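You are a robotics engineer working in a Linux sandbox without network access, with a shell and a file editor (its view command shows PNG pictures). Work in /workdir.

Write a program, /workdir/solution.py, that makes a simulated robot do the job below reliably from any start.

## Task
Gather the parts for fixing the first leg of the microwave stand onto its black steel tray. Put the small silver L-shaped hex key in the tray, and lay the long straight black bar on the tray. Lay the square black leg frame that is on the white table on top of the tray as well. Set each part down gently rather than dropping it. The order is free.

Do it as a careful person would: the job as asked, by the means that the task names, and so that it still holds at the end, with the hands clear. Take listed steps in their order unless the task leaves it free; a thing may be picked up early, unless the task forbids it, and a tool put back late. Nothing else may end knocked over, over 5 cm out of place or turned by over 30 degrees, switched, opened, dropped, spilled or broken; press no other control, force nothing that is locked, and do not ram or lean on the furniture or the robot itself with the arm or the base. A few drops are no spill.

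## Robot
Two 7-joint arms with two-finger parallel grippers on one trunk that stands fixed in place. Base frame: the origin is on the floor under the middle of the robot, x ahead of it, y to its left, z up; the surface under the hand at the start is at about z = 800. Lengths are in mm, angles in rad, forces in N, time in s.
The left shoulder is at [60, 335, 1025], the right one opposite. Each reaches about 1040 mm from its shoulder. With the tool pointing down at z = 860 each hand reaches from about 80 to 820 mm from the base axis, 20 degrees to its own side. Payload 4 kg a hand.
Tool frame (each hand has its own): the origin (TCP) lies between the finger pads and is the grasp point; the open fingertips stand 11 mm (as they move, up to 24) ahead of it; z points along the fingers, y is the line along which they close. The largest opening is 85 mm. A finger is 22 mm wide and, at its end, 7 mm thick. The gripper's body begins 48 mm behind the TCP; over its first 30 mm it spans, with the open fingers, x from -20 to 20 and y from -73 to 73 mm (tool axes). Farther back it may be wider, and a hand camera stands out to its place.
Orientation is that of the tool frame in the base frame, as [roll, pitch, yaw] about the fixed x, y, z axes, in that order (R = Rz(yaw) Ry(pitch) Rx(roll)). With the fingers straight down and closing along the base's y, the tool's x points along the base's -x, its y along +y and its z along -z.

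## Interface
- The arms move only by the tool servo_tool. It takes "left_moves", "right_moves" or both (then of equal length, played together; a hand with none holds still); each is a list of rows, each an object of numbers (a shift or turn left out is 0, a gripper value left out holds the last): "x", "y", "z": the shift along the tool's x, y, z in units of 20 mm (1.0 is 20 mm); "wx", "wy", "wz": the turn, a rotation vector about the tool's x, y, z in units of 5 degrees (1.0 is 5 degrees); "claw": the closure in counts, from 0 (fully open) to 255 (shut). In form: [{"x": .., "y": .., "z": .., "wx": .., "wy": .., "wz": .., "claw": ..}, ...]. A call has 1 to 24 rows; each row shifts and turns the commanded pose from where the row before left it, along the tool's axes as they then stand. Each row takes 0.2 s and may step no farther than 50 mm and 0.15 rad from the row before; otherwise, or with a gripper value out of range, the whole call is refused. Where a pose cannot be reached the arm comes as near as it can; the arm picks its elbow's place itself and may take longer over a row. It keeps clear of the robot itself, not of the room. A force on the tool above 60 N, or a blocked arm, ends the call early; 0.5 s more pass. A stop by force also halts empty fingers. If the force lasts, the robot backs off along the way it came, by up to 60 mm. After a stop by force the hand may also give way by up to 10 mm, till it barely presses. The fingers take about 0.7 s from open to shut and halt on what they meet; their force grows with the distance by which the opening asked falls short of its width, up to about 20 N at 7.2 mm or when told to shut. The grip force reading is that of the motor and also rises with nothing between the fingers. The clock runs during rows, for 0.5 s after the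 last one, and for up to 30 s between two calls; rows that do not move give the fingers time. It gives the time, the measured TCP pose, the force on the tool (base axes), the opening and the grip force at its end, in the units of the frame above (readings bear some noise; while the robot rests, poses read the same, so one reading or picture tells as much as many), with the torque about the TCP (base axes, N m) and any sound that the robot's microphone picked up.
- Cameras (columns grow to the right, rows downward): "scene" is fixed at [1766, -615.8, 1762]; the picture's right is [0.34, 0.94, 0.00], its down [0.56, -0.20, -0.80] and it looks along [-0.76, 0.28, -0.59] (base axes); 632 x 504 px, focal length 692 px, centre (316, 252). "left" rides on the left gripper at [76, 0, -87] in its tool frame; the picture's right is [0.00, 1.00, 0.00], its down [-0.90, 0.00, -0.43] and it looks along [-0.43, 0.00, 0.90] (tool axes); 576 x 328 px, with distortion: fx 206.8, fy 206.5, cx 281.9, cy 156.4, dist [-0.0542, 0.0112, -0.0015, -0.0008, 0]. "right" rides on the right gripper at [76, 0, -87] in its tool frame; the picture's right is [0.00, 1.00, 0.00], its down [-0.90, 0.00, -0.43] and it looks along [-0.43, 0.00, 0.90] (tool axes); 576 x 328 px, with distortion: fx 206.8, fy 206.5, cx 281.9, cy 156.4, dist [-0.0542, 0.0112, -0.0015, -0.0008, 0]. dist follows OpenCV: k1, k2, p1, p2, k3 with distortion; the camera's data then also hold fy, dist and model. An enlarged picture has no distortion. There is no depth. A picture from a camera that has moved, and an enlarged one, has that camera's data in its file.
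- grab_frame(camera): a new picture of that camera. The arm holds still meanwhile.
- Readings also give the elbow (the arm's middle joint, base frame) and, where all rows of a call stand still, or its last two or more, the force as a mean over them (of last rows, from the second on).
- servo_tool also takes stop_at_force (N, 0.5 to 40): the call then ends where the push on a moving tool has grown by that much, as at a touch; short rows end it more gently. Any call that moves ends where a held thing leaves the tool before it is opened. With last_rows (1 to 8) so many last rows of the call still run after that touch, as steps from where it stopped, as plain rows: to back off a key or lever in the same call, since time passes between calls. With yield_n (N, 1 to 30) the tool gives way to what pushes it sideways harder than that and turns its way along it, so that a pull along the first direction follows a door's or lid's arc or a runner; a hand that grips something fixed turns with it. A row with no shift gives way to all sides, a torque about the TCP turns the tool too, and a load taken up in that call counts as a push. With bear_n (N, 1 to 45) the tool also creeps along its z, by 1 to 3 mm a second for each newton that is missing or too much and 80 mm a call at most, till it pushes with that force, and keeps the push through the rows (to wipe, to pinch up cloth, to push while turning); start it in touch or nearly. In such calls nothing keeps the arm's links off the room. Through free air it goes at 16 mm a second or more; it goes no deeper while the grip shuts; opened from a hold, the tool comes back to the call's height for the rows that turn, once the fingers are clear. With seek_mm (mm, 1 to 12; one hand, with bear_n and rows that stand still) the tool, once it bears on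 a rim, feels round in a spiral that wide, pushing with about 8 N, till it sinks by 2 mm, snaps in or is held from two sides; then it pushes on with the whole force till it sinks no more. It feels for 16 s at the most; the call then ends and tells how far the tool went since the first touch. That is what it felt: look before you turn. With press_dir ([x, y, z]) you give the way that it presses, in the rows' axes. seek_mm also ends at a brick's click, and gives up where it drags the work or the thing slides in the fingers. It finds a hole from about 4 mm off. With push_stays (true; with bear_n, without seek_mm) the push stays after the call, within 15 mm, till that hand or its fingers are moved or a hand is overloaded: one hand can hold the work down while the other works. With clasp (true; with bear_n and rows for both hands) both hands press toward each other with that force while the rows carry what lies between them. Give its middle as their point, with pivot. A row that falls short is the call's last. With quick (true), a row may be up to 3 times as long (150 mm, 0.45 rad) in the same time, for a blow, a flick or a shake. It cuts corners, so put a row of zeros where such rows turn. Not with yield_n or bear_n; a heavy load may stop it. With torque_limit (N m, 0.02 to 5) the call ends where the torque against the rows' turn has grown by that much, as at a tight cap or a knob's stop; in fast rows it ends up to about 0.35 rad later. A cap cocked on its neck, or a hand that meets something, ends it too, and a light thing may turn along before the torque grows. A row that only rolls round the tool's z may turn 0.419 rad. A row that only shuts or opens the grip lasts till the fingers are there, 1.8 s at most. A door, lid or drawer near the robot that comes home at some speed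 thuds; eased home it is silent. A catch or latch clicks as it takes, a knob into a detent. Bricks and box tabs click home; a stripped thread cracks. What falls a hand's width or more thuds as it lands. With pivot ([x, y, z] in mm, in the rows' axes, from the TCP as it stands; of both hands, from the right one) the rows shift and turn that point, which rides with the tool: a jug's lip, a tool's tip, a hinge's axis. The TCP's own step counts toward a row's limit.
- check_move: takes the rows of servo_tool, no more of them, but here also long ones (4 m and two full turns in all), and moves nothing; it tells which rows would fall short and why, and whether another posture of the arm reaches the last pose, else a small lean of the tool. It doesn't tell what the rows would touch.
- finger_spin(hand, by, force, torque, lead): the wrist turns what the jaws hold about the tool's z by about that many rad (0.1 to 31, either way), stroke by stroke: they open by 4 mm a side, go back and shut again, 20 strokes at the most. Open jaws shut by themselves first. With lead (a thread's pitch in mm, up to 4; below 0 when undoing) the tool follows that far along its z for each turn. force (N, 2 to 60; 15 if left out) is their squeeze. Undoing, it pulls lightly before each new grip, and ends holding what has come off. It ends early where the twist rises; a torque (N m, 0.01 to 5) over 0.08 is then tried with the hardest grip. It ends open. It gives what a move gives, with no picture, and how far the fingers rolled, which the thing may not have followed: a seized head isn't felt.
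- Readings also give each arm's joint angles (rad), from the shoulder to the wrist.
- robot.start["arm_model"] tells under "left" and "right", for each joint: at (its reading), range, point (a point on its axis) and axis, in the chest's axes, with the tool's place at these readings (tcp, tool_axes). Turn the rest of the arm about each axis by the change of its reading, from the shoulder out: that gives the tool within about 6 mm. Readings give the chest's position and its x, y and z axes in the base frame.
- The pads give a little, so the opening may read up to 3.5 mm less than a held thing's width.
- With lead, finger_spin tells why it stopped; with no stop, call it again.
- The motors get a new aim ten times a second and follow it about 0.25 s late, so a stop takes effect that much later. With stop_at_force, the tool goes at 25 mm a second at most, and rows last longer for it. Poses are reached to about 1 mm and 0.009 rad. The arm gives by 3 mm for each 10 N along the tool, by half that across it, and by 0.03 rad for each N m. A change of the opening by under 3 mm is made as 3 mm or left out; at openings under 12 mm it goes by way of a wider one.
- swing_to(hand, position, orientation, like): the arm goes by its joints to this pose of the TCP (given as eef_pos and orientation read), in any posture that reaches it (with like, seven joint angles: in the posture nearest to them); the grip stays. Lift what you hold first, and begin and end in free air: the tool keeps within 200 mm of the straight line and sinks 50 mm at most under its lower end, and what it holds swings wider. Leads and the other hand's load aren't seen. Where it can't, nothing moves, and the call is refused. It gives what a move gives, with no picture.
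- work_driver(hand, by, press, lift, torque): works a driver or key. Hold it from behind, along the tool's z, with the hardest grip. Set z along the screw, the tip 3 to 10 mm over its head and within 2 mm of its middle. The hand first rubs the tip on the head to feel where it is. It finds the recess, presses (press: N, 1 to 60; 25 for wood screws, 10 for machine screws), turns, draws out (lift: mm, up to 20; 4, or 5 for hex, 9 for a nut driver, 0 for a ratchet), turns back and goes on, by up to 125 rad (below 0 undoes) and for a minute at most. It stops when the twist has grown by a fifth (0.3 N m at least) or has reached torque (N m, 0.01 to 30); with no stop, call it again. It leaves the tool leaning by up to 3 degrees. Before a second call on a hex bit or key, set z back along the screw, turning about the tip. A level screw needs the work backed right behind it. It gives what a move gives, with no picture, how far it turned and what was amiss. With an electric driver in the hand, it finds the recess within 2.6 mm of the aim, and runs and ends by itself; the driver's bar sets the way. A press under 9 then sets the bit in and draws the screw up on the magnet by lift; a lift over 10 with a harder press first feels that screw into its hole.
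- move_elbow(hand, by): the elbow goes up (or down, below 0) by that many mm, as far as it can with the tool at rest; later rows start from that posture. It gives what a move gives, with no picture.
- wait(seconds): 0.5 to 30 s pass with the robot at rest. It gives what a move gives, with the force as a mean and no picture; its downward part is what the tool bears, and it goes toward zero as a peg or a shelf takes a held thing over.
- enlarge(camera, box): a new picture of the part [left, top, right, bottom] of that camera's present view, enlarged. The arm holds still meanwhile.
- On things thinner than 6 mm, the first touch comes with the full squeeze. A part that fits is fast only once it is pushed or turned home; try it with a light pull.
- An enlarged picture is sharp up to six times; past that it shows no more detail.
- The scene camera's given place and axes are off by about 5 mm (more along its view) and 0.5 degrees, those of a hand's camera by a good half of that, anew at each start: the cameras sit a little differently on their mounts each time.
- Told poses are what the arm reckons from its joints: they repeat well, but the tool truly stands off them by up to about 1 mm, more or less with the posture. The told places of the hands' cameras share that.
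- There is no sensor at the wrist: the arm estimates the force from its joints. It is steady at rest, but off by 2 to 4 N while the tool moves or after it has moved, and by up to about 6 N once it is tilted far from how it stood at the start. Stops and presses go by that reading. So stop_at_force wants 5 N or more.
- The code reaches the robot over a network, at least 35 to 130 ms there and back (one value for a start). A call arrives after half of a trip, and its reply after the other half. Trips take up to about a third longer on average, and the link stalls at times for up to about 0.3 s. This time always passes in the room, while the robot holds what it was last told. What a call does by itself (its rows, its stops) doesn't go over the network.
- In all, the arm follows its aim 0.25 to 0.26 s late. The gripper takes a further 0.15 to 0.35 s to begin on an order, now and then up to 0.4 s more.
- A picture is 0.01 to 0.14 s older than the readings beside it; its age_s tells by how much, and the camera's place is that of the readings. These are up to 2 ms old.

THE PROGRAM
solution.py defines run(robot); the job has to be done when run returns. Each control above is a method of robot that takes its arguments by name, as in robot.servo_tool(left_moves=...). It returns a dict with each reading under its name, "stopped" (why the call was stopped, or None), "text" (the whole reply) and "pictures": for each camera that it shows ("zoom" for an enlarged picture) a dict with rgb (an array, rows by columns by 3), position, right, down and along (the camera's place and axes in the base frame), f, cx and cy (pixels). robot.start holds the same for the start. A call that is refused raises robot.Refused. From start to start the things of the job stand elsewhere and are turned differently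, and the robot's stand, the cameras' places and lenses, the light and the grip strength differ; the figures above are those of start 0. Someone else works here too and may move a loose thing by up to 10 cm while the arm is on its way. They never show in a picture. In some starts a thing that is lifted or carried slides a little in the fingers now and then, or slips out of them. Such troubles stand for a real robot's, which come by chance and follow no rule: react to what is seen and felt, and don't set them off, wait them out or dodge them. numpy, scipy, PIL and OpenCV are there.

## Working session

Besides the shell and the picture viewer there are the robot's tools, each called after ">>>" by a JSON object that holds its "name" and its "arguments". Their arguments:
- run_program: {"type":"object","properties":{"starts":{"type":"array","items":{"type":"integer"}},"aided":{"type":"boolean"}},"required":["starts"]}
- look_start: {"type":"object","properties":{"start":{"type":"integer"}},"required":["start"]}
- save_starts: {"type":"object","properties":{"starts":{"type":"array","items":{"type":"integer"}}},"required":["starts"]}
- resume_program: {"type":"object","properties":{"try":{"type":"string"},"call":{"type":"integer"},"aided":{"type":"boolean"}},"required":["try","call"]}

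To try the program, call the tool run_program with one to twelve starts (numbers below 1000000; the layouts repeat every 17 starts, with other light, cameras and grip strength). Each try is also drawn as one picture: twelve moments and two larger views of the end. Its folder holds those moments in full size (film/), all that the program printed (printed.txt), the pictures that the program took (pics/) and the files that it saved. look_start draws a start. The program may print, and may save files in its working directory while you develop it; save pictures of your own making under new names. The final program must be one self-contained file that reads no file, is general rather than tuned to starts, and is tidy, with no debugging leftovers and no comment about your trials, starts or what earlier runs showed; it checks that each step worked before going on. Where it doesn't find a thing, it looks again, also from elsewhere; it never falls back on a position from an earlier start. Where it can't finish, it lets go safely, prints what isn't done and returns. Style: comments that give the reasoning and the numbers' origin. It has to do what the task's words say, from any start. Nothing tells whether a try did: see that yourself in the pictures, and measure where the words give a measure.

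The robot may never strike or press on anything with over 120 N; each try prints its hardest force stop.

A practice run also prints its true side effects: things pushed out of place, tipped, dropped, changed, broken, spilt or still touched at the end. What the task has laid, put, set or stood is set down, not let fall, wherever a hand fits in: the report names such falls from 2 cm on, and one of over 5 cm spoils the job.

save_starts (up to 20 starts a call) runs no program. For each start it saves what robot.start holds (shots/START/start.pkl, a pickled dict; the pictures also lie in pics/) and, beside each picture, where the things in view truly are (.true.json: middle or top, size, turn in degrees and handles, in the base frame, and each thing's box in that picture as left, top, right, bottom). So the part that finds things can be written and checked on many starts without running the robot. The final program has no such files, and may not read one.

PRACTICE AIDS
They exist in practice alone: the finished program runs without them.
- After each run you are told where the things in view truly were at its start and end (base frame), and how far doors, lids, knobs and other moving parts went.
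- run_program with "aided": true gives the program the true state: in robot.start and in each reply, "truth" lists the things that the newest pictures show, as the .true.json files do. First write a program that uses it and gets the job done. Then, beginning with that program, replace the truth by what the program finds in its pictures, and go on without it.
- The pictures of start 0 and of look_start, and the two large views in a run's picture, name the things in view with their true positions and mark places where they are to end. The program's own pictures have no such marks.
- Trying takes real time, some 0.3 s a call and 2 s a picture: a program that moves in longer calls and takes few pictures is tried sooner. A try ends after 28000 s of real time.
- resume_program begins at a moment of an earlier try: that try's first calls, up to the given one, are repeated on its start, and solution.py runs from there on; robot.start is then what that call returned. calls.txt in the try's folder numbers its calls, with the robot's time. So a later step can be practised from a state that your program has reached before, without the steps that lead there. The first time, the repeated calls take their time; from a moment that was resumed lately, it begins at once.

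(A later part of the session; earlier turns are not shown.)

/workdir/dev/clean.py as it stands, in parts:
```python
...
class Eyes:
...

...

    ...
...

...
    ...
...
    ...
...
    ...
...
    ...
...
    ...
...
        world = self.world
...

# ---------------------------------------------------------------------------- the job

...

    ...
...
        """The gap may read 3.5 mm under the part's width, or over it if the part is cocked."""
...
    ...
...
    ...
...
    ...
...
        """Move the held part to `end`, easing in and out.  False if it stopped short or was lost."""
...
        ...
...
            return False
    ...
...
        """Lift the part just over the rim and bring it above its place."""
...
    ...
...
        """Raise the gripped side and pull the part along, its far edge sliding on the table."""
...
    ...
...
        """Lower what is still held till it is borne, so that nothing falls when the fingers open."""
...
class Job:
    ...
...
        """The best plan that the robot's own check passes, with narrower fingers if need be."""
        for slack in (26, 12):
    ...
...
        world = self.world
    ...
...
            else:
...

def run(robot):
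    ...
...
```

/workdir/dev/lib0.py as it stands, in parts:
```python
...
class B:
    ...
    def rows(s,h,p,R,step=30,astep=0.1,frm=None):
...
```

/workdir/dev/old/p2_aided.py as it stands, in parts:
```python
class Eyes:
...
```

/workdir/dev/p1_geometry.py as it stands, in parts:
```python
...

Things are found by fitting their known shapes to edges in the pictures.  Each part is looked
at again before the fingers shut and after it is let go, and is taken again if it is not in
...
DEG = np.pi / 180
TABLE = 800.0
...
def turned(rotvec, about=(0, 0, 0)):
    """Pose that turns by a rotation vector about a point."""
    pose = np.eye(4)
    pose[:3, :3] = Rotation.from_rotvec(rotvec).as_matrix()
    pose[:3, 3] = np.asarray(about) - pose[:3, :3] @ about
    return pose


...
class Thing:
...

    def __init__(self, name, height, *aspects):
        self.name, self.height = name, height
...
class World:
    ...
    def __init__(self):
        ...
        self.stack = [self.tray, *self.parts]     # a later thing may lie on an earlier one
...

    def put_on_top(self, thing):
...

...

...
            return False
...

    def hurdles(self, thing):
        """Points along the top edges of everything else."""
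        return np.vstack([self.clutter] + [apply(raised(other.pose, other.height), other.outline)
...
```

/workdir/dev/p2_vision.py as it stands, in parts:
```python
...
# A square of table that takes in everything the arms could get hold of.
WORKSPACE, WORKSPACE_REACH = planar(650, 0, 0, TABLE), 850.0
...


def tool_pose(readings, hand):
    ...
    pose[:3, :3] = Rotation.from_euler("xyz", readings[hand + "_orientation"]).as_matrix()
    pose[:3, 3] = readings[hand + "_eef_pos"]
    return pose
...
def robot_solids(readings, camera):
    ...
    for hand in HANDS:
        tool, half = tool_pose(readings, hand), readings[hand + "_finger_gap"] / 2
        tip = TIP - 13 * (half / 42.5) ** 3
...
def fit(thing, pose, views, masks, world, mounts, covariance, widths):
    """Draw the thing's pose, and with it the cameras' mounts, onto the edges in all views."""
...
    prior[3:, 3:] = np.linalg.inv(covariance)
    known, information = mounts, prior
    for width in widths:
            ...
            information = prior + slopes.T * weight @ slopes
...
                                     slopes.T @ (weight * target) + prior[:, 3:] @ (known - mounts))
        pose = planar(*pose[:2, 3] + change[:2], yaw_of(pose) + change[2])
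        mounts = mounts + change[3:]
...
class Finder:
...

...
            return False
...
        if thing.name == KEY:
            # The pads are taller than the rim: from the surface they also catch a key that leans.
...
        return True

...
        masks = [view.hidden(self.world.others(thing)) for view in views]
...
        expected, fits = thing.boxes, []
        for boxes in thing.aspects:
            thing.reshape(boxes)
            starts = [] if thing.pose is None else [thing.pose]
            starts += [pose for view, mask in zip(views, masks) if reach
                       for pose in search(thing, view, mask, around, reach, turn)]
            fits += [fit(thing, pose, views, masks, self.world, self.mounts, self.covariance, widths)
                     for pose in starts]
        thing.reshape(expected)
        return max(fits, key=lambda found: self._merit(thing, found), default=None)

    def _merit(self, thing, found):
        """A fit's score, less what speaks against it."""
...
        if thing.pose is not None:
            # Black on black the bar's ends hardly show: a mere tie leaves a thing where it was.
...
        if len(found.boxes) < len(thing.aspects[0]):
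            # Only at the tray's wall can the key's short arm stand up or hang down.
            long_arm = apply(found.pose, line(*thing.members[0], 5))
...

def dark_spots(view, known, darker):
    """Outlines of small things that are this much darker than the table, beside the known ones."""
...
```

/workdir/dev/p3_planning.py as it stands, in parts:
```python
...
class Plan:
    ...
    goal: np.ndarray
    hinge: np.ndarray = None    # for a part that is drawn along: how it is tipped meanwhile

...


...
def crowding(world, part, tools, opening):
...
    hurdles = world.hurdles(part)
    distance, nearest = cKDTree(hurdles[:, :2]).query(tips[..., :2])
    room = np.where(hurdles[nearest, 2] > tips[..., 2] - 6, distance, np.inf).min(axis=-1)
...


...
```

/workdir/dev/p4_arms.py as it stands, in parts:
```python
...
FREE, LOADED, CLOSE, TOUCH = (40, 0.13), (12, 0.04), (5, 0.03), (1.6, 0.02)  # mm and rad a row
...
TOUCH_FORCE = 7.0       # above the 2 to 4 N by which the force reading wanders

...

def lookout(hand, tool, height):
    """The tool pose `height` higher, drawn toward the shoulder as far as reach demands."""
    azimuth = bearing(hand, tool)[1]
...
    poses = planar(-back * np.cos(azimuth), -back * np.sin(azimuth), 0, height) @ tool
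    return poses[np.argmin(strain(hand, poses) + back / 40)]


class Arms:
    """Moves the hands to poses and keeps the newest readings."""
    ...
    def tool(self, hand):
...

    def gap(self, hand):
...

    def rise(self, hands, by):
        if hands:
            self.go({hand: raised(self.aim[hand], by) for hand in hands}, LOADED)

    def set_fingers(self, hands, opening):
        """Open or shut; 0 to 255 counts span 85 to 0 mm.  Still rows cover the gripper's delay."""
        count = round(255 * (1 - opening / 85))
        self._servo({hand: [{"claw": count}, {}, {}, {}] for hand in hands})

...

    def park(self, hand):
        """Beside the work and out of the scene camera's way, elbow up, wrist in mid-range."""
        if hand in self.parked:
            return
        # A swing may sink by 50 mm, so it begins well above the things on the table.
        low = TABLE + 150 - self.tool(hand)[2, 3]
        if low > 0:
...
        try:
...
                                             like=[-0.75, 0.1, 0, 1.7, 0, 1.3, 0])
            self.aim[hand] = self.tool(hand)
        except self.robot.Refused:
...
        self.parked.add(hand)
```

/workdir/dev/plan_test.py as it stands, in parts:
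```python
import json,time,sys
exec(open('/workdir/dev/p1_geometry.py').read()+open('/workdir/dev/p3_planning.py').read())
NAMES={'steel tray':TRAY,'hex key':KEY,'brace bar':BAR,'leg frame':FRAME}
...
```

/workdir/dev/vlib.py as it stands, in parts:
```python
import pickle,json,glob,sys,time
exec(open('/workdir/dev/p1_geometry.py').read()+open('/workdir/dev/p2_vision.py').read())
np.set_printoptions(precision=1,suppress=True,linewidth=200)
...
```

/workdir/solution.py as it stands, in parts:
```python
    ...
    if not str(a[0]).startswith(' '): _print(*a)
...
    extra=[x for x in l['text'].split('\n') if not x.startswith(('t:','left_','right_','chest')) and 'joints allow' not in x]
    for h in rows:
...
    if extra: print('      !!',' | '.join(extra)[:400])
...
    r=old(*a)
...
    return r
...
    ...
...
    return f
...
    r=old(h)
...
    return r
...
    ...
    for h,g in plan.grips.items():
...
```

```bash
cd /workdir/dev && python3 - <<'EOF'
s=open('p2_vision.py').read()
# pose damping must not count as knowledge about the mounts
s=s.replace('''    prior = np.zeros((3 + len(mounts),) * 2)
    prior[:3, :3] = np.diag(1 / np.array([30, 30, 0.3]) ** 2)
    prior[3:, 3:] = np.linalg.inv(covariance)
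''','''    damping = np.diag(np.r_[1 / np.array([30, 30, 0.3]) ** 2, np.zeros(len(mounts))])
    prior = damping / 1000
    prior[3:, 3:] = np.linalg.inv(covariance)
''')
s=s.replace('''            change = np.linalg.solve(information, slopes.T @ (weight * target) + prior[:, 3:] @ (known - mounts))
''','''            change = np.linalg.solve(information + damping,
                                     slopes.T @ (weight * target) + prior[:, 3:] @ (known - mounts))
''')
a=s.index('    def best_fit('); b=s.index('def dark_spots')
s=s[:a]+'''    def find(self, thing, views, around=None, reach=0, turn=np.pi):
        """Update a thing's pose: near the expected one, or within `reach` and `turn` of `around`."""
        best = self._best_fit(thing, views, around, reach, turn)
        # The wider the search, the likelier is a chance likeness.
        if best is None or best.support() < (0.45 if reach > NEARBY else 0.3):
            return False
        thing.reshape(best.boxes)
        thing.pose = best.pose
        if thing.name == KEY:
            # The pads are taller than the rim: from the surface they also catch a key that leans.
            thing.pose = levelled(best.pose, apply(best.pose, thing.spine)[:, 2].min())
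        # Only two clear views of something flat on the table say anything sure about the cameras.
        if (best.scores > 0.6 * np.maximum(best.seen, 0.15)).sum() > 1 and best.pose[2, 3] == TABLE:
            self.mounts[:] = best.mounts
            self.covariance = best.covariance + np.diag((0.1 * MOUNT_ERROR) ** 2)
        return True

    def _best_fit(self, thing, views, around, reach, turn):
        masks = [view.hidden(self.world.others(thing)) for view in views]
        widths = (6, 3, 2) if thing.name == KEY else (14, 7, 4) if reach == NEARBY else (36, 18, 9, 4)
        expected, fits = thing.boxes, []
        for boxes in thing.aspects:
            thing.reshape(boxes)
            starts = [] if thing.pose is None else [thing.pose]
            starts += [pose for view, mask in zip(views, masks) if reach
                       for pose in search(thing, view, mask, around, reach, turn)]
            fits += [fit(thing, pose, views, masks, self.world, self.mounts, self.covariance, widths)
                     for pose in starts]
        thing.reshape(expected)
        return max(fits, key=lambda found: self._merit(thing, found), default=None)

    def _merit(self, thing, found):
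        """A fit's score, less what speaks against it."""
        tray, doubt = self.world.tray, 0
        if thing.pose is not None:
            # Black on black the bar's ends hardly show: a mere tie leaves a thing where it was.
            doubt += min(thing.shift(thing.pose, found.pose) / 400, 0.12)
        if len(found.boxes) < len(thing.aspects[0]):
            # Only at the tray's wall can the key's short arm stand up or hang down.
            long_arm = apply(found.pose, line(*thing.members[0], 5))
            doubt += 0.3 if abs(tray.outside(long_arm)).min() < 25 else 1
        bend = found.mounts - self.mounts
        return found.scores.sum() - doubt * found.seen.sum() - 0.01 * bend @ np.linalg.solve(self.covariance, bend)


'''+s[b:]
s=s.replace('''WORKSPACE, WORKSPACE_REACH = planar(650, 0, 0, TABLE), 850.0
''','''WORKSPACE, WORKSPACE_REACH = planar(650, 0, 0, TABLE), 850.0
NEARBY = 130.0      # someone may move a thing by 100 mm, and it may have been placed 30 mm wrong
''')
open('p2_vision.py','w').write(s)

s=open('p1_geometry.py').read()
s=s.replace('''        self.clutter = np.zeros((0, 3))
''','''        self.clutter = np.zeros((0, 3))           # points on the small things that are to be left alone
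        self.misses = []                          # tool poses at which a grip has failed
''')
s=s.replace('''    def hurdles(self, thing):
''','''    def covered(self, thing):
        return any(other.found and other.outside(apply(thing.pose, thing.spine)).min() < 0
                   for other in self.stack[self.stack.index(thing) + 1:])

    def in_place(self, part):
        """Whether the part was last seen within the tray's walls or, the frame, level on its rim."""
        if not (part.found and self.tray.found):
            return False
        outline = apply(part.pose, part.outline)
        if part is self.frame:
            centred = np.linalg.norm(part.pose[:2, 3] - self.tray.pose[:2, 3]) < 50
            return centred and outline[:, 2].min() > TABLE + RIM - 4
        return self.tray.outside(outline).max() < -2 * SHEET

    def hurdles(self, thing):
''')
open('p1_geometry.py','w').write(s)

s=open('p3_planning.py').read()
s=s.replace('''    """Cost of fingers coming down close to other things; inf where they would land on one."""
    across = [0, opening / 4, opening / 2, opening / 2 + FINGER_THICKNESS]
    tips = apply(tools, np.array([[x * FINGER_WIDTH / 2, side * y, TIP]
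                                  for x in (-1, 0, 1) for side in (-1, 1) for y in across]))
''','''    """Cost of fingers coming down close to other things (inf on one), or as they did in vain before."""
    across = np.array([opening / 6, opening / 2, opening / 2 + FINGER_THICKNESS])
    marks = block(np.array([-1, 0, 1]) * FINGER_WIDTH / 2, np.r_[across, -across], (TIP, TIP - RIM))
    tips = apply(tools, marks)
''')
s=s.replace('''    return np.where(room < 4, np.inf, 2 * np.clip(1 - room / 16, 0, 1))
''','''    misses = sum(np.linalg.norm(tips - apply(miss, marks), axis=-1).max(axis=-1) < 15 for miss in world.misses)
    return np.where(room < 4, np.inf, 2 * np.clip(1 - room / 16, 0, 1) + 2 * misses)
''')
open('p3_planning.py','w').write(s)

s=open('p4_motion.py').read()
s='\n'.join(l for l in s.split('\n') if '#DEV' not in l)
s=s.replace('''        pose = np.eye(4)
        pose[:3, :3] = Rotation.from_euler("xyz", self.state[hand + "_orientation"]).as_matrix()
        pose[:3, 3] = self.state[hand + "_eef_pos"]
        return pose
''','''        return tool_pose(self.state, hand)
''')
s=s[:s.index('# ---------------------------------------------------------------------------- the job')]
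open('p4_arms.py','w').write(s.rstrip()+'\n\n')
EOF
mkdir -p old && mv p4_motion.py p2_aided.py keytest.py old/ && cp devtools.py old/
cat > p5_job.py <<'EOF'
# ---------------------------------------------------------------------------- looking

class Eyes:
    """Takes the pictures that keep the world up to date."""

    def __init__(self, robot, arms, world):
        self.robot, self.arms, self.world = robot, arms, world
        self.finder = Finder(world)
        self.scene = self._view("scene", robot.start["pictures"]["scene"])

    def _view(self, camera, picture):
        return View(camera, picture, self.arms.state, self.finder.mounts)

    def _grab(self, camera):
        return self._view(camera, self.robot.grab_frame(camera=camera)["pictures"][camera])

    def _zoom(self, around, radius):
        """The scene camera's view of a circle on the table."""
        ring = planar(*around[:2, 3], np.linspace(-np.pi, np.pi, 17), TABLE)[:, :3] @ [radius, 0, 0, 1]
        pixels = np.clip(self.scene.project(ring), 0, self.scene.shade.shape[::-1]).astype(int)
        if np.ptp(pixels, axis=0).min() < 30:
            return self._grab("scene")
        box = np.r_[pixels.min(axis=0), pixels.max(axis=0)].tolist()
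        return self._view("scene", self.robot.enlarge(camera="scene", box=box)["pictures"]["zoom"])

    def first_look(self):
        """Find the large things.  The far scene camera misplaces them; the near ones set it right."""
        views = [self._view(camera, self.robot.start["pictures"][camera]) for camera in CAMERAS]
        found = [thing for thing in (self.world.tray, self.world.frame, self.world.bar)
                 if self.finder.find(thing, [self.scene], WORKSPACE, WORKSPACE_REACH)]
        for thing in found:
            self.finder.find(thing, views)

    def locate(self, thing, hands=()):
        """Look for a thing near where it is expected, also with the cameras of these hands."""
        views = [self._zoom(thing.pose, thing.radius + NEARBY)] + [self._grab(hand) for hand in hands]
        return self.finder.find(thing, views, thing.pose, NEARBY, np.pi if thing.name == KEY else 30 * DEG)

    def _peer(self, thing, around):
        """Look down on a place with the nearer hand, from high enough to see 300 mm round it."""
        hand = "left" if around[1, 3] > 0 else "right"
        self.arms.hover(hand, around[:2, 3])
        views = [self._grab(hand)]
        self.arms.park(hand)
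        return self.finder.find(thing, views, around, 300)

    def _scan(self, thing):
        """Look for a thing all over the scene camera's picture."""
        scene = self._grab("scene")
        if thing.name != KEY:
            return self.finder.find(thing, [scene], WORKSPACE, WORKSPACE_REACH)
        # The key is only two pixels thick: enlarge the spots nearest its size, then the tray.
        spots = sorted(dark_spots(scene, self.world.others(thing), darker=0.12),
                       key=lambda spot: np.linalg.norm(extent(spot) - extent(thing.outline[:, :2]) - 3))
        places = [(planar(*spot.mean(axis=0), 0, TABLE), NEARBY) for spot in spots[:3]]
        places.append((self.world.tray.pose, 260))
        return any(self.finder.find(thing, [self._zoom(around, thing.radius + reach)], around, reach)
                   for around, reach in places)

    def _seek(self, thing):
        """Look where a thing was, from afar and from above; then everywhere, in the same two ways."""
        if thing.pose is not None and (self.locate(thing) or self._peer(thing, thing.pose)):
            return True
        return self._scan(thing) or any(self._peer(thing, planar(x, y, 0, TABLE))
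                                        for y, x in product((600, 200, -200, -600), (350, 750)))

    def survey(self):
        """With the hands out of the way, find everything.  A thing once found is masked out."""
        world = self.world
        for hand in HANDS:
            self.arms.park(hand)
        for thing in (world.tray, world.frame, world.bar, world.key):
            thing.found = self._seek(thing)
            if not world.tray.found:
                return
        spots = dark_spots(self._grab("scene"), world.others(None), darker=0.25)
        # Anything narrower than a screw is a strip of shadow beside one of the parts.
        points = np.vstack([np.zeros((0, 2))] + [spot for spot in spots if extent(spot)[0] > 7])
        world.clutter = np.c_[points, np.full(len(points), TABLE + CLUTTER_HEIGHT)]


# ---------------------------------------------------------------------------- the job

LOOK_HEIGHT = 120.0     # from this far over a grip the hand camera takes in most of a part
TRIES = 10              # handlings of one part before it is given up


class Handling:
    """Takes a part, moves it and sets it down as a plan says, as far as that goes well."""

    def __init__(self, job, part, plan):
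        self.arms, self.eyes, self.world = job.arms, job.eyes, job.world
        self.part, self.plan = part, plan
        self.hands = list(plan.grips)

    def perform(self):
        try:
            if self._take():
                (self._carry if self.plan.hinge is None else self._draw)()
        finally:
            self._set_down()
            self._let_go()
        self.eyes.locate(self.part, self.hands)

    def _holding(self):
        """The gap may read 3.5 mm under the part's width, or over it if the part is cocked."""
        width = self.part.height
        return [hand for hand in self.hands if max(width - 5, 1.2) < self.arms.gap(hand) < width + 8]

    def _take(self):
        """Shut the fingers on the part.  False if it is not where the plan expects it."""
        arms, part, plan = self.arms, self.part, self.plan
        planned = part.pose
        arms.set_fingers(self.hands, plan.opening)
        arms.go({hand: lookout(hand, tool, LOOK_HEIGHT) for hand, tool in plan.tools(planned).items()}, FREE)
        if self.eyes.locate(part, self.hands) and part.shift(planned, part.pose) < 25 and self._straddle():
            # For the thin key the fingertips rest on the surface: 2 mm too deep is about 6 N.
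            arms.go(plan.tools(raised(part.pose, -2 if part.name == KEY else 0)), TOUCH)
            arms.set_fingers(self.hands, 0)
            if self._holding() == self.hands:
                return True
        self.world.misses += plan.tools(planned).values()
        return False

    def _straddle(self):
        """Bring the open fingers down beside the part, feeling for anything in their way."""
        arms, part, pose = self.arms, self.part, self.part.pose
        if not (arms.go(self.plan.tools(raised(pose, RIM + 18)), LOADED)
                and arms.go(self.plan.tools(raised(pose, 3)), CLOSE, stop_at_force=10)):
            return False
        # Someone may have moved the part while the hands came down.
        if self.eyes.locate(part, self.hands) and part.shift(pose, part.pose) > 14:
            return False
        part.pose = pose
        return True

    def _lead(self, end, speed, **options):
        """Move the held part to `end`, easing in and out.  False if it stopped short or was lost."""
        part, grips = self.part, {hand: self.plan.grips[hand] for hand in self._holding()}
        count = max(row_count(part.pose @ grip, end @ grip, speed) for grip in grips.values())
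        pace = np.r_[0.3, 0.7, np.ones(max(count - 2, 0)), 0.7, 0.3]
        way = between(part.pose, end, np.cumsum(pace) / pace.sum())
        arrived = self.arms.follow({hand: way @ grip for hand, grip in grips.items()}, **options)
        hand = next(iter(grips))
        part.pose = self.arms.aim[hand] @ np.linalg.inv(grips[hand])
        if self._holding() != list(grips):
            print(f"The {part.name} slipped out of the fingers.")
            return False
        return arrived

    def _carry(self):
        """Lift the part just over the rim and bring it above its place."""
        part, tray, goal = self.part, self.world.tray, self.plan.goal
        on_tray = np.linalg.inv(tray.pose) @ goal
        height = max(self.world.hurdles(part)[:, 2].max(), part.pose[2, 3]) + OVER_RIM
        if self._lead(levelled(part.pose, height), CLOSE) and self._lead(levelled(goal, height), LOADED):
            # The tray is loose too: follow it if it has been moved.
            if self.eyes.locate(tray, self.hands) and part.shift(tray.pose @ on_tray, goal) > 8:
                self._lead(levelled(tray.pose @ on_tray, height), LOADED)

    def _draw(self):
        """Raise the gripped side and pull the part along, its far edge sliding on the table."""
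        if self._lead(levelled(self.part.pose, TABLE) @ self.plan.hinge, CLOSE):
            self._lead(levelled(self.plan.goal, TABLE) @ self.plan.hinge, LOADED)

    def _set_down(self):
        """Lower what is still held till it is borne, so that nothing falls when the fingers open."""
        rest, holding = self.world.rest(self.part, self.part.pose), self._holding()
        if holding:
            self.arms.rise(set(self.hands) - set(holding), 30)
            # Aiming 3 mm too deep makes sure of contact; the arm gives that much at 10 N.
            self._lead(raised(rest, -3), TOUCH, stop_at_force=TOUCH_FORCE)
        self.part.pose = rest

    def _let_go(self):
        arms = self.arms
        arms.set_fingers(self.hands, self.plan.opening)
        arms.rise(self.hands, HOVER)
        arms.go({hand: lookout(hand, arms.aim[hand], LOOK_HEIGHT - HOVER) for hand in self.hands}, FREE)


class Job:
    def __init__(self, robot):
        self.arms = Arms(robot)
        self.world = World()
        self.eyes = Eyes(robot, self.arms, self.world)
        self.tries = dict.fromkeys(self.world.parts, TRIES)

    def _choose(self, part):
        """The best plan that the robot's own check passes, with narrower fingers if need be."""
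        for slack in (26, 12):
            planner = Planner(self.world, part, part.height + slack)
            for plans in (planner.carries(part.pose), planner.draws()):
                for plan in islice(plans, 8):
                    stations = [raised(part.pose, HOVER), part.pose, raised(plan.goal, 30), plan.goal]
                    if self.arms.can_go([plan.tools(station) for station in stations]):
                        return plan
        return None

    def step(self):
        """Look at everything, then handle the first part that needs it.  False if none can be."""
        world = self.world
        self.eyes.survey()
        for part in world.parts if world.tray.found else ():
            if part.found and self.tries[part] and not world.in_place(part) and not world.covered(part):
                world.put_on_top(part)
                plan = self._choose(part)
                if plan:
                    self.tries[part] -= 1
                    Handling(self, part, plan).perform()
                    return True
        return False

    def report(self):
        if not self.world.tray.found:
            print("Not done: the tray was not found.")
        for part in self.world.parts:
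            if self.world.in_place(part):
                print(f"The {part.name} lies on the tray.")
            else:
                print(f"Not done: the {part.name} {'is not in its place' if part.found else 'was not found'}.")


def run(robot):
    job = Job(robot)
    try:
        job.eyes.first_look()
        while job.step():
            pass
    except robot.Refused as refusal:
        print(f"Stopped, as the robot refused a call: {refusal}")
    job.report()
EOF
python3 - <<'EOF'
s=open('/workdir/dev/p4_arms.py').read()
a=s.index('    def rise(')
s=s[:a]+'''    def rise(self, hands, by):
        if hands:
            self.go({hand: raised(self.aim[hand], by) for hand in hands}, LOADED)

    def set_fingers(self, hands, opening):
        """Open or shut; 0 to 255 counts span 85 to 0 mm.  Still rows cover the gripper's delay."""
        count = round(255 * (1 - opening / 85))
        self._servo({hand: [{"claw": count}, {}, {}, {}] for hand in hands})

    def hover(self, hand, place):
        """High over a place, or as near to it as the arm reaches, with the camera on the far side."""
        away = place - SHOULDER[hand][:2]
        down = planar(*place, np.arctan2(away[1], away[0]), TABLE) @ turned([np.pi, 0, 0])
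        self.go({hand: lookout(hand, down, PARK_HEIGHT)}, FREE)

    def park(self, hand):
        """Beside the work and out of the scene camera's way, elbow up, wrist in mid-range."""
        if hand in self.parked:
            return
        # A swing may sink by 50 mm, so it begins well above the things on the table.
        low = TABLE + 150 - self.tool(hand)[2, 3]
        if low > 0:
            self.go({hand: lookout(hand, self.aim[hand], low)}, FREE)
        place = [300, 560 * SIDE[hand]]
        try:
            self.state = self.robot.swing_to(hand=hand, position=place + [TABLE + PARK_HEIGHT],
                                             orientation=[np.pi, 0, 0.7 * SIDE[hand]],
                                             like=[-0.75, 0.1, 0, 1.7, 0, 1.3, 0])
            self.aim[hand] = self.tool(hand)
        except self.robot.Refused:
            self.hover(hand, np.array(place))
        self.parked.add(hand)

'''
s=s.replace('''TOUCH_FORCE = 7.0 ''','''PARK_HEIGHT = 280.0     # about as high over the table as the hands start
TOUCH_FORCE = 7.0 ''')
s=s.replace('''class Arms:''','''def lookout(hand, tool, height):
    """The tool pose `height` higher, drawn toward the shoulder as far as reach demands."""
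    azimuth = bearing(hand, tool)[1]
    back = np.arange(0, 500, 10)
    poses = planar(-back * np.cos(azimuth), -back * np.sin(azimuth), 0, height) @ tool
    return poses[np.argmin(strain(hand, poses) + back / 40)]


class Arms:''')
open('/workdir/dev/p4_arms.py','w').write(s)
s=open('/workdir/dev/p3_planning.py').read()
s=s.replace('''how it is tipped meanwhile
''','''how it is tipped meanwhile

    def tools(self, pose):
        return {hand: pose @ grip for hand, grip in self.grips.items()}
''')
open('/workdir/dev/p3_planning.py','w').write(s)
EOF
cat > devtools.py <<'EOF'

# ================= development logging (not part of the final file)
import pickle, time
np.set_printoptions(precision=1, suppress=True, linewidth=200)
LOG=open('log.txt','w')
_print=print
def print(*a):
    _print(*a,file=LOG,flush=True)
    if not str(a[0]).startswith(' '): _print(*a)
def fmt(p): return 'None' if p is None else f"{p[:3,3]} yaw {yaw_of(p)/DEG:.1f} tilt {np.degrees(np.arccos(min(1,abs(p[2,2])))):.1f}"
def patch(cls,name):
    def deco(f):
        old=getattr(cls,name); setattr(cls,name,lambda *a,**k:f(old,*a,**k))
    return deco
@patch(Arms,'_servo')
def _(old,arms,rows,**opt):
    old(arms,rows,**opt); l=arms.state
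    extra=[x for x in l['text'].split('\n') if not x.startswith(('t:','left_','right_','chest')) and 'joints allow' not in x]
    for h in rows:
        print('   ',l['t'],h[0],len(rows[h]),l[h+'_eef_pos'],'F',l[h+'_force'],'T',l[h+'_ft_torque'],'gap',l[h+'_finger_gap'],l[h+'_grasp_force'],'q',np.array(l[h+'_joint angles']),opt or '')
    if extra: print('      !!',' | '.join(extra)[:400])
@patch(Arms,'can_go')
def _(old,*a):
    r=old(*a)
    if not r: print('   check fails')
    return r
@patch(View,'__init__')
def _(old,v,camera,picture,readings,mounts):
    old(v,camera,picture,readings,mounts); v.raw=(camera,picture,{k:x for k,x in readings.items() if k not in('pictures','truth')})
COUNT=[0]
@patch(Finder,'_best_fit')
def _(old,F,thing,views,around,reach,turn):
    w=F.world; n=COUNT[0]; COUNT[0]+=1
    d=dict(tag=thing.name,args=(around,reach,turn),mounts=F.mounts.copy(),cov=F.covariance,stack=[(t.name,t.pose,t.boxes) for t in w.stack],
           state=views[0].raw[2],pics={v.raw[0]:{**v.raw[1],'rgb':cv2.imencode('.png',v.raw[1]['rgb'])[1]} for v in views})
    t0=time.process_time(); f=old(F,thing,views,around,reach,turn)
    if f is None: print('  see',n,thing.name,'nothing'); return f
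    d['pose']=f.pose; d['boxes']=f.boxes; pickle.dump(d,open(f'look{n:02d}.pkl','wb'))
    asp=[k for k,b in enumerate(thing.aspects) if b is f.boxes][0]
    print('  see',n,thing.name,''.join(v.raw[0][0] for v in views),int(reach),fmt(f.pose),'asp',asp,'shift %.0f'%(-1 if thing.pose is None else thing.shift(thing.pose,f.pose)),
          'sup %.2f'%f.support(),' '.join('%.2f/%.2f'%x for x in zip(f.scores,f.seen)),'%.1fs'%(time.process_time()-t0))
    return f
@patch(Finder,'find')
def _(old,F,thing,*a):
    r=old(F,thing,*a)
    if not r: print('NOTSEEN',COUNT[0]-1,thing.name)
    return r
@patch(Handling,'_take')
def _(old,h):
    r=old(h)
    if not r: print('TAKEFAIL',h.part.name,h.arms.state['t'])
    return r
@patch(Job,'_choose')
def _(old,job,part):
    plan=old(job,part); o=[]
    if plan is None: print('NOPLAN',part.name); return plan
    for h,g in plan.grips.items():
        T=part.pose@g; o.append(f"{h[0]} at {g[:2,3].round()} tilt {np.degrees(np.arcsin(T[2,0])):.0f} lean {np.degrees(np.arcsin(T[2,1])):.0f}")
    print(' PLAN',part.name,'carry' if plan.hinge is None else 'draw',fmt(plan.goal),'; '.join(o),'open',plan.opening)
    return plan
EOF
cat > build.sh <<'EOF'
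#!/bin/bash
# usage: build.sh [dev]
cd /workdir/dev
python3 - "$@" <<'PY'
import sys
parts=['p1_geometry.py','p2_vision.py','p3_planning.py','p4_arms.py','p5_job.py']
s='\n\n\n'.join(open(p).read().strip('\n') for p in parts)+'\n'
open('/workdir/dev/clean.py','w').write(s)
for extra in sys.argv[1:]: s+=open('devtools.py' if extra=='dev' else extra).read()
open('/workdir/solution.py','w').write(s)
PY
python3 -m py_compile /workdir/solution.py && wc -l /workdir/solution.py
EOF
chmod +x build.sh; ./build.sh dev; python3 -m pyflakes clean.py 2>&1 | head
```

```text
1225 /workdir/solution.py
python3.13: No module named pyflakes
```

>>> {"name": "run_program", "arguments": {"starts": [10,11,13,14]}}

```text
start 10: the program ran to its end; ended at 256 s after 126 calls; force stops 0; side effects: none; picture: runs/011_start10/film.png
truly, at the start (base frame, mm): hex key middle [406.0, 450.0, 802.0], turned 120.0 degrees; steel tray middle [394.0, 15.0, 811.0], turned 90.0 degrees; brace bar middle [699.0, 209.0, 809.0], turned -99.0 degrees; leg frame middle [658.0, -596.0, 809.0], turned -179.0 degrees
truly, at the end (base frame, mm): hex key middle [265.0, 10.0, 804.0], turned 121.0 degrees; steel tray middle [394.0, 15.0, 811.0], turned 90.0 degrees; brace bar middle [392.0, 14.0, 811.0], turned -124.0 degrees; leg frame middle [394.0, 17.0, 831.0], turned -163.0 degrees; screw middle [275.0, -482.0, 805.0], turned -123.0 degrees; screw middle [281.0, -473.0, 805.0], turned 59.0 degrees; screw middle [287.0, -462.0, 805.0], turned -121.0 degrees; screw middle [295.0, -454.0, 805.0], turned 56.0 degrees; screw middle [313.0, -397.0, 805.0], turned -116.0 degrees; screw middle [315.0, -381.0, 805.0], turned -116.0 degrees
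NOTSEEN 9 hex key
The hex key lies on the tray.
The bar lies on the tray.
The leg frame lies on the tray.

start 11: the program ran to its end; ended at 313 s after 132 calls; force stops 0; side effects: none; picture: runs/011_start11/film.png
truly, at the start (base frame, mm): hex key middle [684.0, 411.0, 802.0], turned -116.0 degrees; steel tray middle [430.0, -66.0, 811.0], turned -92.0 degrees; brace bar middle [783.0, -74.0, 809.0], turned -95.0 degrees; leg frame middle [688.0, -576.0, 809.0], turned 172.0 degrees; screw middle [365.0, -381.0, 805.0], turned -116.0 degrees; screw middle [363.0, -397.0, 805.0], turned -116.0 degrees; screw middle [345.0, -454.0, 805.0], turned 56.0 degrees; screw middle [337.0, -462.0, 805.0], turned -121.0 degrees; screw middle [331.0, -473.0, 805.0], turned 59.0 degrees; screw middle [325.0, -482.0, 805.0], turned -123.0 degrees
truly, at the end (base frame, mm): hex key middle [542.0, -83.0, 804.0], turned -137.0 degrees; steel tray middle [430.0, -66.0, 811.0], turned -92.0 degrees; brace bar middle [422.0, -65.0, 811.0], turned -57.0 degrees; leg frame middle [451.0, -52.0, 831.0], turned 115.0 degrees; screw middle [325.0, -482.0, 805.0], turned -123.0 degrees; screw middle [331.0, -473.0, 805.0], turned 59.0 degrees; screw middle [337.0, -462.0, 805.0], turned -121.0 degrees; screw middle [345.0, -454.0, 805.0], turned 56.0 degrees; screw middle [363.0, -397.0, 805.0], turned -116.0 degrees; screw middle [365.0, -381.0, 805.0], turned -116.0 degrees
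NOTSEEN 9 hex key
NOTSEEN 10 hex key
NOTSEEN 11 hex key
NOTSEEN 12 hex key
NOTSEEN 13 hex key
The hex key lies on the tray.
The bar lies on the tray.
The leg frame lies on the tray.

start 13: the program ran to its end; ended at 219 s after 100 calls; force stops 0; side effects: none; picture: runs/011_start13/film.png
truly, at the start (base frame, mm): hex key middle [606.0, 464.0, 802.0], turned 119.0 degrees; steel tray middle [394.0, 115.0, 811.0], turned 90.0 degrees; brace bar middle [736.0, 119.0, 809.0], turned 73.0 degrees; leg frame middle [734.0, -416.0, 809.0], turned 2.0 degrees
truly, at the end (base frame, mm): hex key middle [271.0, 108.0, 804.0], turned 120.0 degrees; steel tray middle [394.0, 115.0, 811.0], turned 90.0 degrees; brace bar middle [395.0, 114.0, 811.0], turned 125.0 degrees; leg frame middle [369.0, 101.0, 831.0], turned -63.0 degrees; screw middle [275.0, -383.0, 805.0], turned -123.0 degrees; screw middle [281.0, -373.0, 805.0], turned 59.0 degrees; screw middle [287.0, -363.0, 805.0], turned -121.0 degrees; screw middle [295.0, -354.0, 805.0], turned 56.0 degrees; screw middle [313.0, -297.0, 805.0], turned -116.0 degrees; screw middle [315.0, -281.0, 805.0], turned -116.0 degrees
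The hex key lies on the tray.
The bar lies on the tray.
The leg frame lies on the tray.

start 14: the program ran to its end; ended at 299 s after 152 calls; force stops 0; side effects: none; picture: runs/011_start14/film.png
truly, at the start (base frame, mm): hex key middle [293.0, 348.0, 802.0], turned -93.0 degrees; steel tray middle [444.0, -35.0, 811.0], turned 90.0 degrees; brace bar middle [801.0, 173.0, 809.0], turned -84.0 degrees; leg frame middle [710.0, -532.0, 809.0], turned 9.0 degrees; screw middle [365.0, -431.0, 805.0], turned -116.0 degrees; screw middle [363.0, -447.0, 805.0], turned -116.0 degrees; screw middle [345.0, -504.0, 805.0], turned 56.0 degrees; screw middle [337.0, -513.0, 805.0], turned -121.0 degrees; screw middle [331.0, -523.0, 805.0], turned 59.0 degrees
truly, at the end (base frame, mm): hex key middle [565.0, -34.0, 804.0], turned -90.0 degrees; steel tray middle [444.0, -35.0, 811.0], turned 90.0 degrees; brace bar middle [442.0, -36.0, 811.0], turned -55.0 degrees; leg frame middle [442.0, -34.0, 831.0], turned -15.0 degrees; screw middle [325.0, -533.0, 805.0], turned -123.0 degrees; screw middle [331.0, -523.0, 805.0], turned 59.0 degrees; screw middle [337.0, -513.0, 805.0], turned -121.0 degrees; screw middle [345.0, -504.0, 805.0], turned 56.0 degrees; screw middle [363.0, -447.0, 805.0], turned -116.0 degrees; screw middle [365.0, -431.0, 805.0], turned -116.0 degrees
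NOTSEEN 9 hex key
The hex key lies on the tray.
The bar lies on the tray.
The leg frame lies on the tray.
```

```bash
cd /workdir && for s in 10 11 14; do echo == $s; grep -E "see|PLAN|NOT|TAKE|!!|slip" runs/011_start$s/log.txt | head -26 | cut -c1-170; done; cd dev; python3 crop.py 011_start10:9 011_start10:10 011_start11:9 011_start11:10 011_start11:13 011_start11:14 011_start14:9 011_start14:10
```

```text
== 10
  see 0 tray s 850 [387.9  24.4 800. ] yaw 90.3 tilt 0.0 asp 0 shift -1 sup 0.73 0.90/1.24 4.1s
  see 1 leg frame s 850 [ 664.9 -599.1  800. ] yaw -179.4 tilt 0.0 asp 0 shift -1 sup 0.75 0.76/1.01 3.2s
  see 2 bar s 850 [698.2 218.2 800. ] yaw 81.5 tilt 0.0 asp 0 shift -1 sup 0.83 0.83/1.00 2.8s
  see 3 tray slr 0 [386.9  17.5 800. ] yaw 90.4 tilt 0.0 asp 0 shift 8 sup 0.73 0.90/1.24 0.32/0.36 0.34/0.39 0.1s
  see 4 leg frame slr 0 [ 658.4 -593.4  800. ] yaw -179.3 tilt 0.0 asp 0 shift 9 sup 0.74 0.74/1.00 0.00/0.00 0.32/0.37 0.1s
  see 5 bar slr 0 [695.3 216.6 800. ] yaw 81.9 tilt 0.0 asp 0 shift 5 sup 0.83 0.83/1.00 0.39/0.53 0.43/0.65 0.1s
  see 6 tray s 130 [388.6  18.9 800. ] yaw 90.6 tilt 0.0 asp 0 shift 3 sup 0.74 1.08/1.47 0.6s
  see 7 leg frame s 130 [ 659.4 -593.8  800. ] yaw -179.1 tilt 0.0 asp 0 shift 2 sup 0.70 0.71/1.02 0.6s
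  see 8 bar s 130 [694.6 214.1 800. ] yaw 81.8 tilt 0.0 asp 0 shift 3 sup 0.79 0.79/1.00 0.4s
  see 9 hex key s 130 [133.1 335.2 800. ] yaw -90.8 tilt 0.0 asp 0 shift -1 sup -0.04 -0.03/0.90 2.7s
NOTSEEN 9 hex key
  see 10 hex key s 130 [410.2 463.  800. ] yaw 120.7 tilt 0.0 asp 0 shift -1 sup 0.81 0.81/1.00 2.7s
 PLAN hex key carry [278.6  17.8 802. ] yaw 120.6 tilt 0.0 l at [12. -0.] tilt -24 lean 0 open 31
  see 11 hex key sl 130 [417.6 457.4 800. ] yaw 120.2 tilt 0.0 asp 0 shift 9 sup 0.86 0.86/1.00 0.65/0.88 5.8s
  see 12 hex key sl 130 [418.  456.4 800. ] yaw 121.0 tilt 0.0 asp 0 shift 2 sup 0.49 0.10/0.12 0.41/0.83 5.9s
  see 13 tray sl 130 [394.1  16.3 800. ] yaw 90.5 tilt 0.0 asp 0 shift 7 sup 0.77 1.03/1.34 0.13/0.15 1.3s
  see 14 hex key sl 130 [276.8  18.5 802. ] yaw 121.8 tilt 0.0 asp 0 shift 3 sup 0.95 1.38/1.49 1.08/1.14 6.1s
  see 15 tray s 130 [393.3  17.3 800. ] yaw 90.4 tilt 0.0 asp 0 shift 1 sup 0.73 1.07/1.47 0.6s
  see 16 leg frame s 130 [ 662.5 -595.7  800. ] yaw -179.2 tilt 0.0 asp 0 shift 4 sup 0.70 0.71/1.02 0.6s
  see 17 bar s 130 [700.  211.6 800. ] yaw 81.6 tilt 0.0 asp 0 shift 7 sup 0.79 0.79/1.00 0.4s
  see 18 hex key s 130 [274.7  18.8 802. ] yaw 122.0 tilt 0.0 asp 0 shift 2 sup 0.94 1.39/1.49 3.0s
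 PLAN bar carry [393.3  17.3 802. ] yaw 55.4 tilt 0.0 l at [-0. -0.] tilt 0 lean 0 open 45
  see 19 bar sl 130 [699.  212.4 800. ] yaw 81.6 tilt 0.0 asp 0 shift 1 sup 0.78 0.78/1.00 0.42/0.57 0.9s
  see 20 bar sl 130 [699.3 212.4 800. ] yaw 81.6 tilt 0.0 asp 0 shift 0 sup 0.79 0.52/0.66 0.18/0.23 0.9s
  see 21 tray sl 130 [392.6  18.1 800. ] yaw 90.4 tilt 0.0 asp 0 shift 1 sup 0.71 0.89/1.24 0.01/0.02 1.3s
      !! stopped in row 24 (left hand): the force on the tool changed by as much as was asked; the commanded pose now lies on the row's line, as far along as the tool got
== 11
  see 0 tray s 850 [416.9 -86.3 800. ] yaw -92.0 tilt 0.0 asp 0 shift -1 sup 0.84 0.90/1.07 4.0s
  see 1 leg frame s 850 [ 683.4 -587.9  800. ] yaw 171.9 tilt 0.0 asp 0 shift -1 sup 0.85 0.86/1.02 3.2s
  see 2 bar s 850 [771.4 -97.1 800. ] yaw 84.6 tilt 0.0 asp 0 shift -1 sup 0.76 0.76/1.00 2.8s
  see 3 tray slr 0 [423.7 -68.3 800. ] yaw -92.2 tilt 0.0 asp 0 shift 20 sup 0.94 0.86/1.02 0.29/0.34 0.48/0.51 0.1s
  see 4 leg frame slr 0 [ 683.8 -580.8  800. ] yaw 171.6 tilt 0.0 asp 0 shift 8 sup 0.84 0.85/1.01 0.03/0.03 0.35/0.44 0.1s
  see 5 bar slr 0 [780.  -76.2 800. ] yaw 84.7 tilt 0.0 asp 0 shift 23 sup 0.84 0.76/1.00 0.39/0.49 0.54/0.64 0.1s
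  see 6 tray s 130 [424.  -68.2 800. ] yaw -92.1 tilt 0.0 asp 0 shift 1 sup 0.77 0.99/1.28 0.6s
  see 7 leg frame s 130 [ 684.8 -578.8  800. ] yaw 171.8 tilt 0.0 asp 0 shift 3 sup 0.81 0.83/1.02 0.6s
  see 8 bar s 130 [780.2 -76.7 800. ] yaw 84.7 tilt 0.0 asp 0 shift 1 sup 0.59 0.59/1.00 0.4s
  see 9 hex key s 130 [ 175.7 -384.5  800. ] yaw -89.9 tilt 0.0 asp 1 shift -1 sup 0.07 0.07/1.02 2.8s
NOTSEEN 9 hex key
  see 10 hex key s 130 [ -69.8 -224.5  800. ] yaw -0.1 tilt 0.0 asp 1 shift -1 sup -0.12 -0.12/1.00 2.6s
NOTSEEN 10 hex key
  see 11 hex key s 130 [ 104.2 -532.3  800. ] yaw -91.4 tilt 0.0 asp 0 shift -1 sup -0.13 -0.12/0.94 2.6s
NOTSEEN 11 hex key
  see 12 hex key s 260 [ 221.  -261.9  822.8] yaw -161.7 tilt 28.3 asp 1 shift -1 sup 0.06 0.03/0.08 13.9s
NOTSEEN 12 hex key
  see 13 hex key l 300 [650.8 389.4 800. ] yaw 64.6 tilt 0.0 asp 1 shift -1 sup -0.19 -0.19/1.00 15.0s
NOTSEEN 13 hex key
  see 14 hex key l 300 [668.2 420.  800. ] yaw -116.3 tilt 0.0 asp 0 shift -1 sup 0.72 0.72/1.00 15.4s
 PLAN hex key carry [534.  -72.2 802. ] yaw -137.1 tilt 0.0 l at [ 9. -0.] tilt 24 lean 0 open 31
  see 15 hex key sl 130 [669.5 419.7 800. ] yaw -115.6 tilt 0.0 asp 0 shift 2 sup 0.74 0.41/1.00 0.66/0.90 6.1s
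  see 16 hex key sl 130 [669.4 418.5 800. ] yaw -115.9 tilt 0.0 asp 0 shift 1 sup 0.40 0.20/0.27 0.26/0.83 5.9s
  see 17 tray sl 130 [423.9 -68.3 800. ] yaw -92.1 tilt 0.0 asp 0 shift 0 sup 0.76 0.88/1.15 0.13/0.15 1.3s
      !! stopped in row 24 (left hand): the force on the tool changed by as much as was asked; the commanded pose now lies on the row's line, as far along as the tool got
  see 18 hex key sl 130 [529.3 -73.9 802. ] yaw -137.5 tilt 0.0 asp 0 shift 5 sup 0.97 1.46/1.51 0.91/0.98 5.9s
== 14
  see 0 tray s 850 [425.6 -44.7 800. ] yaw 90.5 tilt 0.0 asp 0 shift -1 sup 0.87 1.28/1.47 4.1s
  see 1 leg frame s 850 [ 710.6 -547.9  800. ] yaw 9.1 tilt 0.0 asp 0 shift -1 sup 0.79 0.82/1.04 3.3s
  see 2 bar s 850 [790.2 163.5 800. ] yaw -84.4 tilt 0.0 asp 0 shift -1 sup 0.90 0.90/1.00 3.0s
  see 3 tray slr 0 [440.9 -34.5 800. ] yaw 90.3 tilt 0.0 asp 0 shift 20 sup 0.94 1.25/1.44 0.44/0.46 0.56/0.59 0.1s
  see 4 leg frame slr 0 [ 708.7 -534.8  800. ] yaw 8.9 tilt 0.0 asp 0 shift 14 sup 0.79 0.82/1.04 0.09/0.11 0.50/0.65 0.1s
  see 5 bar slr 0 [801.9 175.1 800. ] yaw -84.4 tilt 0.0 asp 0 shift 17 sup 0.90 0.90/1.00 0.73/0.88 0.25/0.29 0.1s
  see 6 tray s 130 [441.9 -35.5 800. ] yaw 90.2 tilt 0.0 asp 0 shift 2 sup 0.82 1.20/1.47 0.6s
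  see 7 leg frame s 130 [ 711.3 -535.3  800. ] yaw 8.8 tilt 0.0 asp 0 shift 3 sup 0.65 0.68/1.04 0.6s
  see 8 bar s 130 [801.4 174.  800. ] yaw -84.6 tilt 0.0 asp 0 shift 2 sup 0.89 0.89/1.00 0.4s
  see 9 hex key s 130 [ 18.7 410.  800. ] yaw -25.6 tilt 0.0 asp 0 shift -1 sup -0.47 -0.47/1.00 2.8s
NOTSEEN 9 hex key
  see 10 hex key s 130 [276.1 352.  800. ] yaw -93.1 tilt 0.0 asp 0 shift -1 sup 0.77 0.77/1.00 2.7s
 PLAN hex key carry [551.9 -35.1 802. ] yaw -89.8 tilt 0.0 r at [16. -0.] tilt 24 lean 0 open 31
  see 11 hex key sr 130 [280.1 348.9 800. ] yaw -93.2 tilt 0.0 asp 0 shift 5 sup 0.77 0.77/1.00 0.60/0.83 5.8s
  see 12 hex key sr 130 [280.3 348.2 800. ] yaw -93.2 tilt 0.0 asp 0 shift 1 sup 0.64 0.38/0.60 0.50/0.83 5.8s
  see 13 tray sr 130 [446.2 -38.5 800. ] yaw 90.2 tilt 0.0 asp 0 shift 5 sup 0.81 1.08/1.34 0.06/0.07 1.3s
  see 14 hex key sr 130 [553.  -35.4 802. ] yaw -90.7 tilt 0.0 asp 0 shift 2 sup 0.94 1.41/1.51 1.25/1.33 6.1s
  see 15 tray s 130 [443.7 -37.7 800. ] yaw 90.1 tilt 0.0 asp 0 shift 3 sup 0.82 1.20/1.47 0.7s
  see 16 leg frame s 130 [ 712.4 -536.7  800. ] yaw 8.8 tilt 0.0 asp 0 shift 2 sup 0.66 0.68/1.04 0.6s
  see 17 bar s 130 [804.  170.9 800. ] yaw -84.6 tilt 0.0 asp 0 shift 4 sup 0.89 0.89/1.00 0.4s
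  see 18 hex key s 130 [552.4 -34.3 802. ] yaw -91.0 tilt 0.0 asp 0 shift 1 sup 0.94 1.43/1.51 2.9s
 PLAN bar draw [704.  170.9 800. ] yaw -84.6 tilt 0.0 l at [-198.   -5.] tilt 0 lean -12 open 45
  see 19 bar sl 130 [801.8 170.7 800. ] yaw -84.5 tilt 0.0 asp 0 shift 3 sup 0.89 0.89/1.00 0.27/0.36 0.9s
  see 20 bar sl 130 [801.6 172.5 800. ] yaw -84.6 tilt 0.0 asp 0 shift 2 sup 0.88 0.76/0.87 0.30/0.36 0.9s
      !! stopped in row 6 (left hand): the force on the tool changed by as much as was asked; the commanded pose now lies on the row's line, as far along as the tool got
  see 21 bar sl 130 [706.2 171.7 800. ] yaw -84.6 tilt 0.0 asp 0 shift 3 sup 0.86 0.99/1.14 0.28/0.36 0.9s
```

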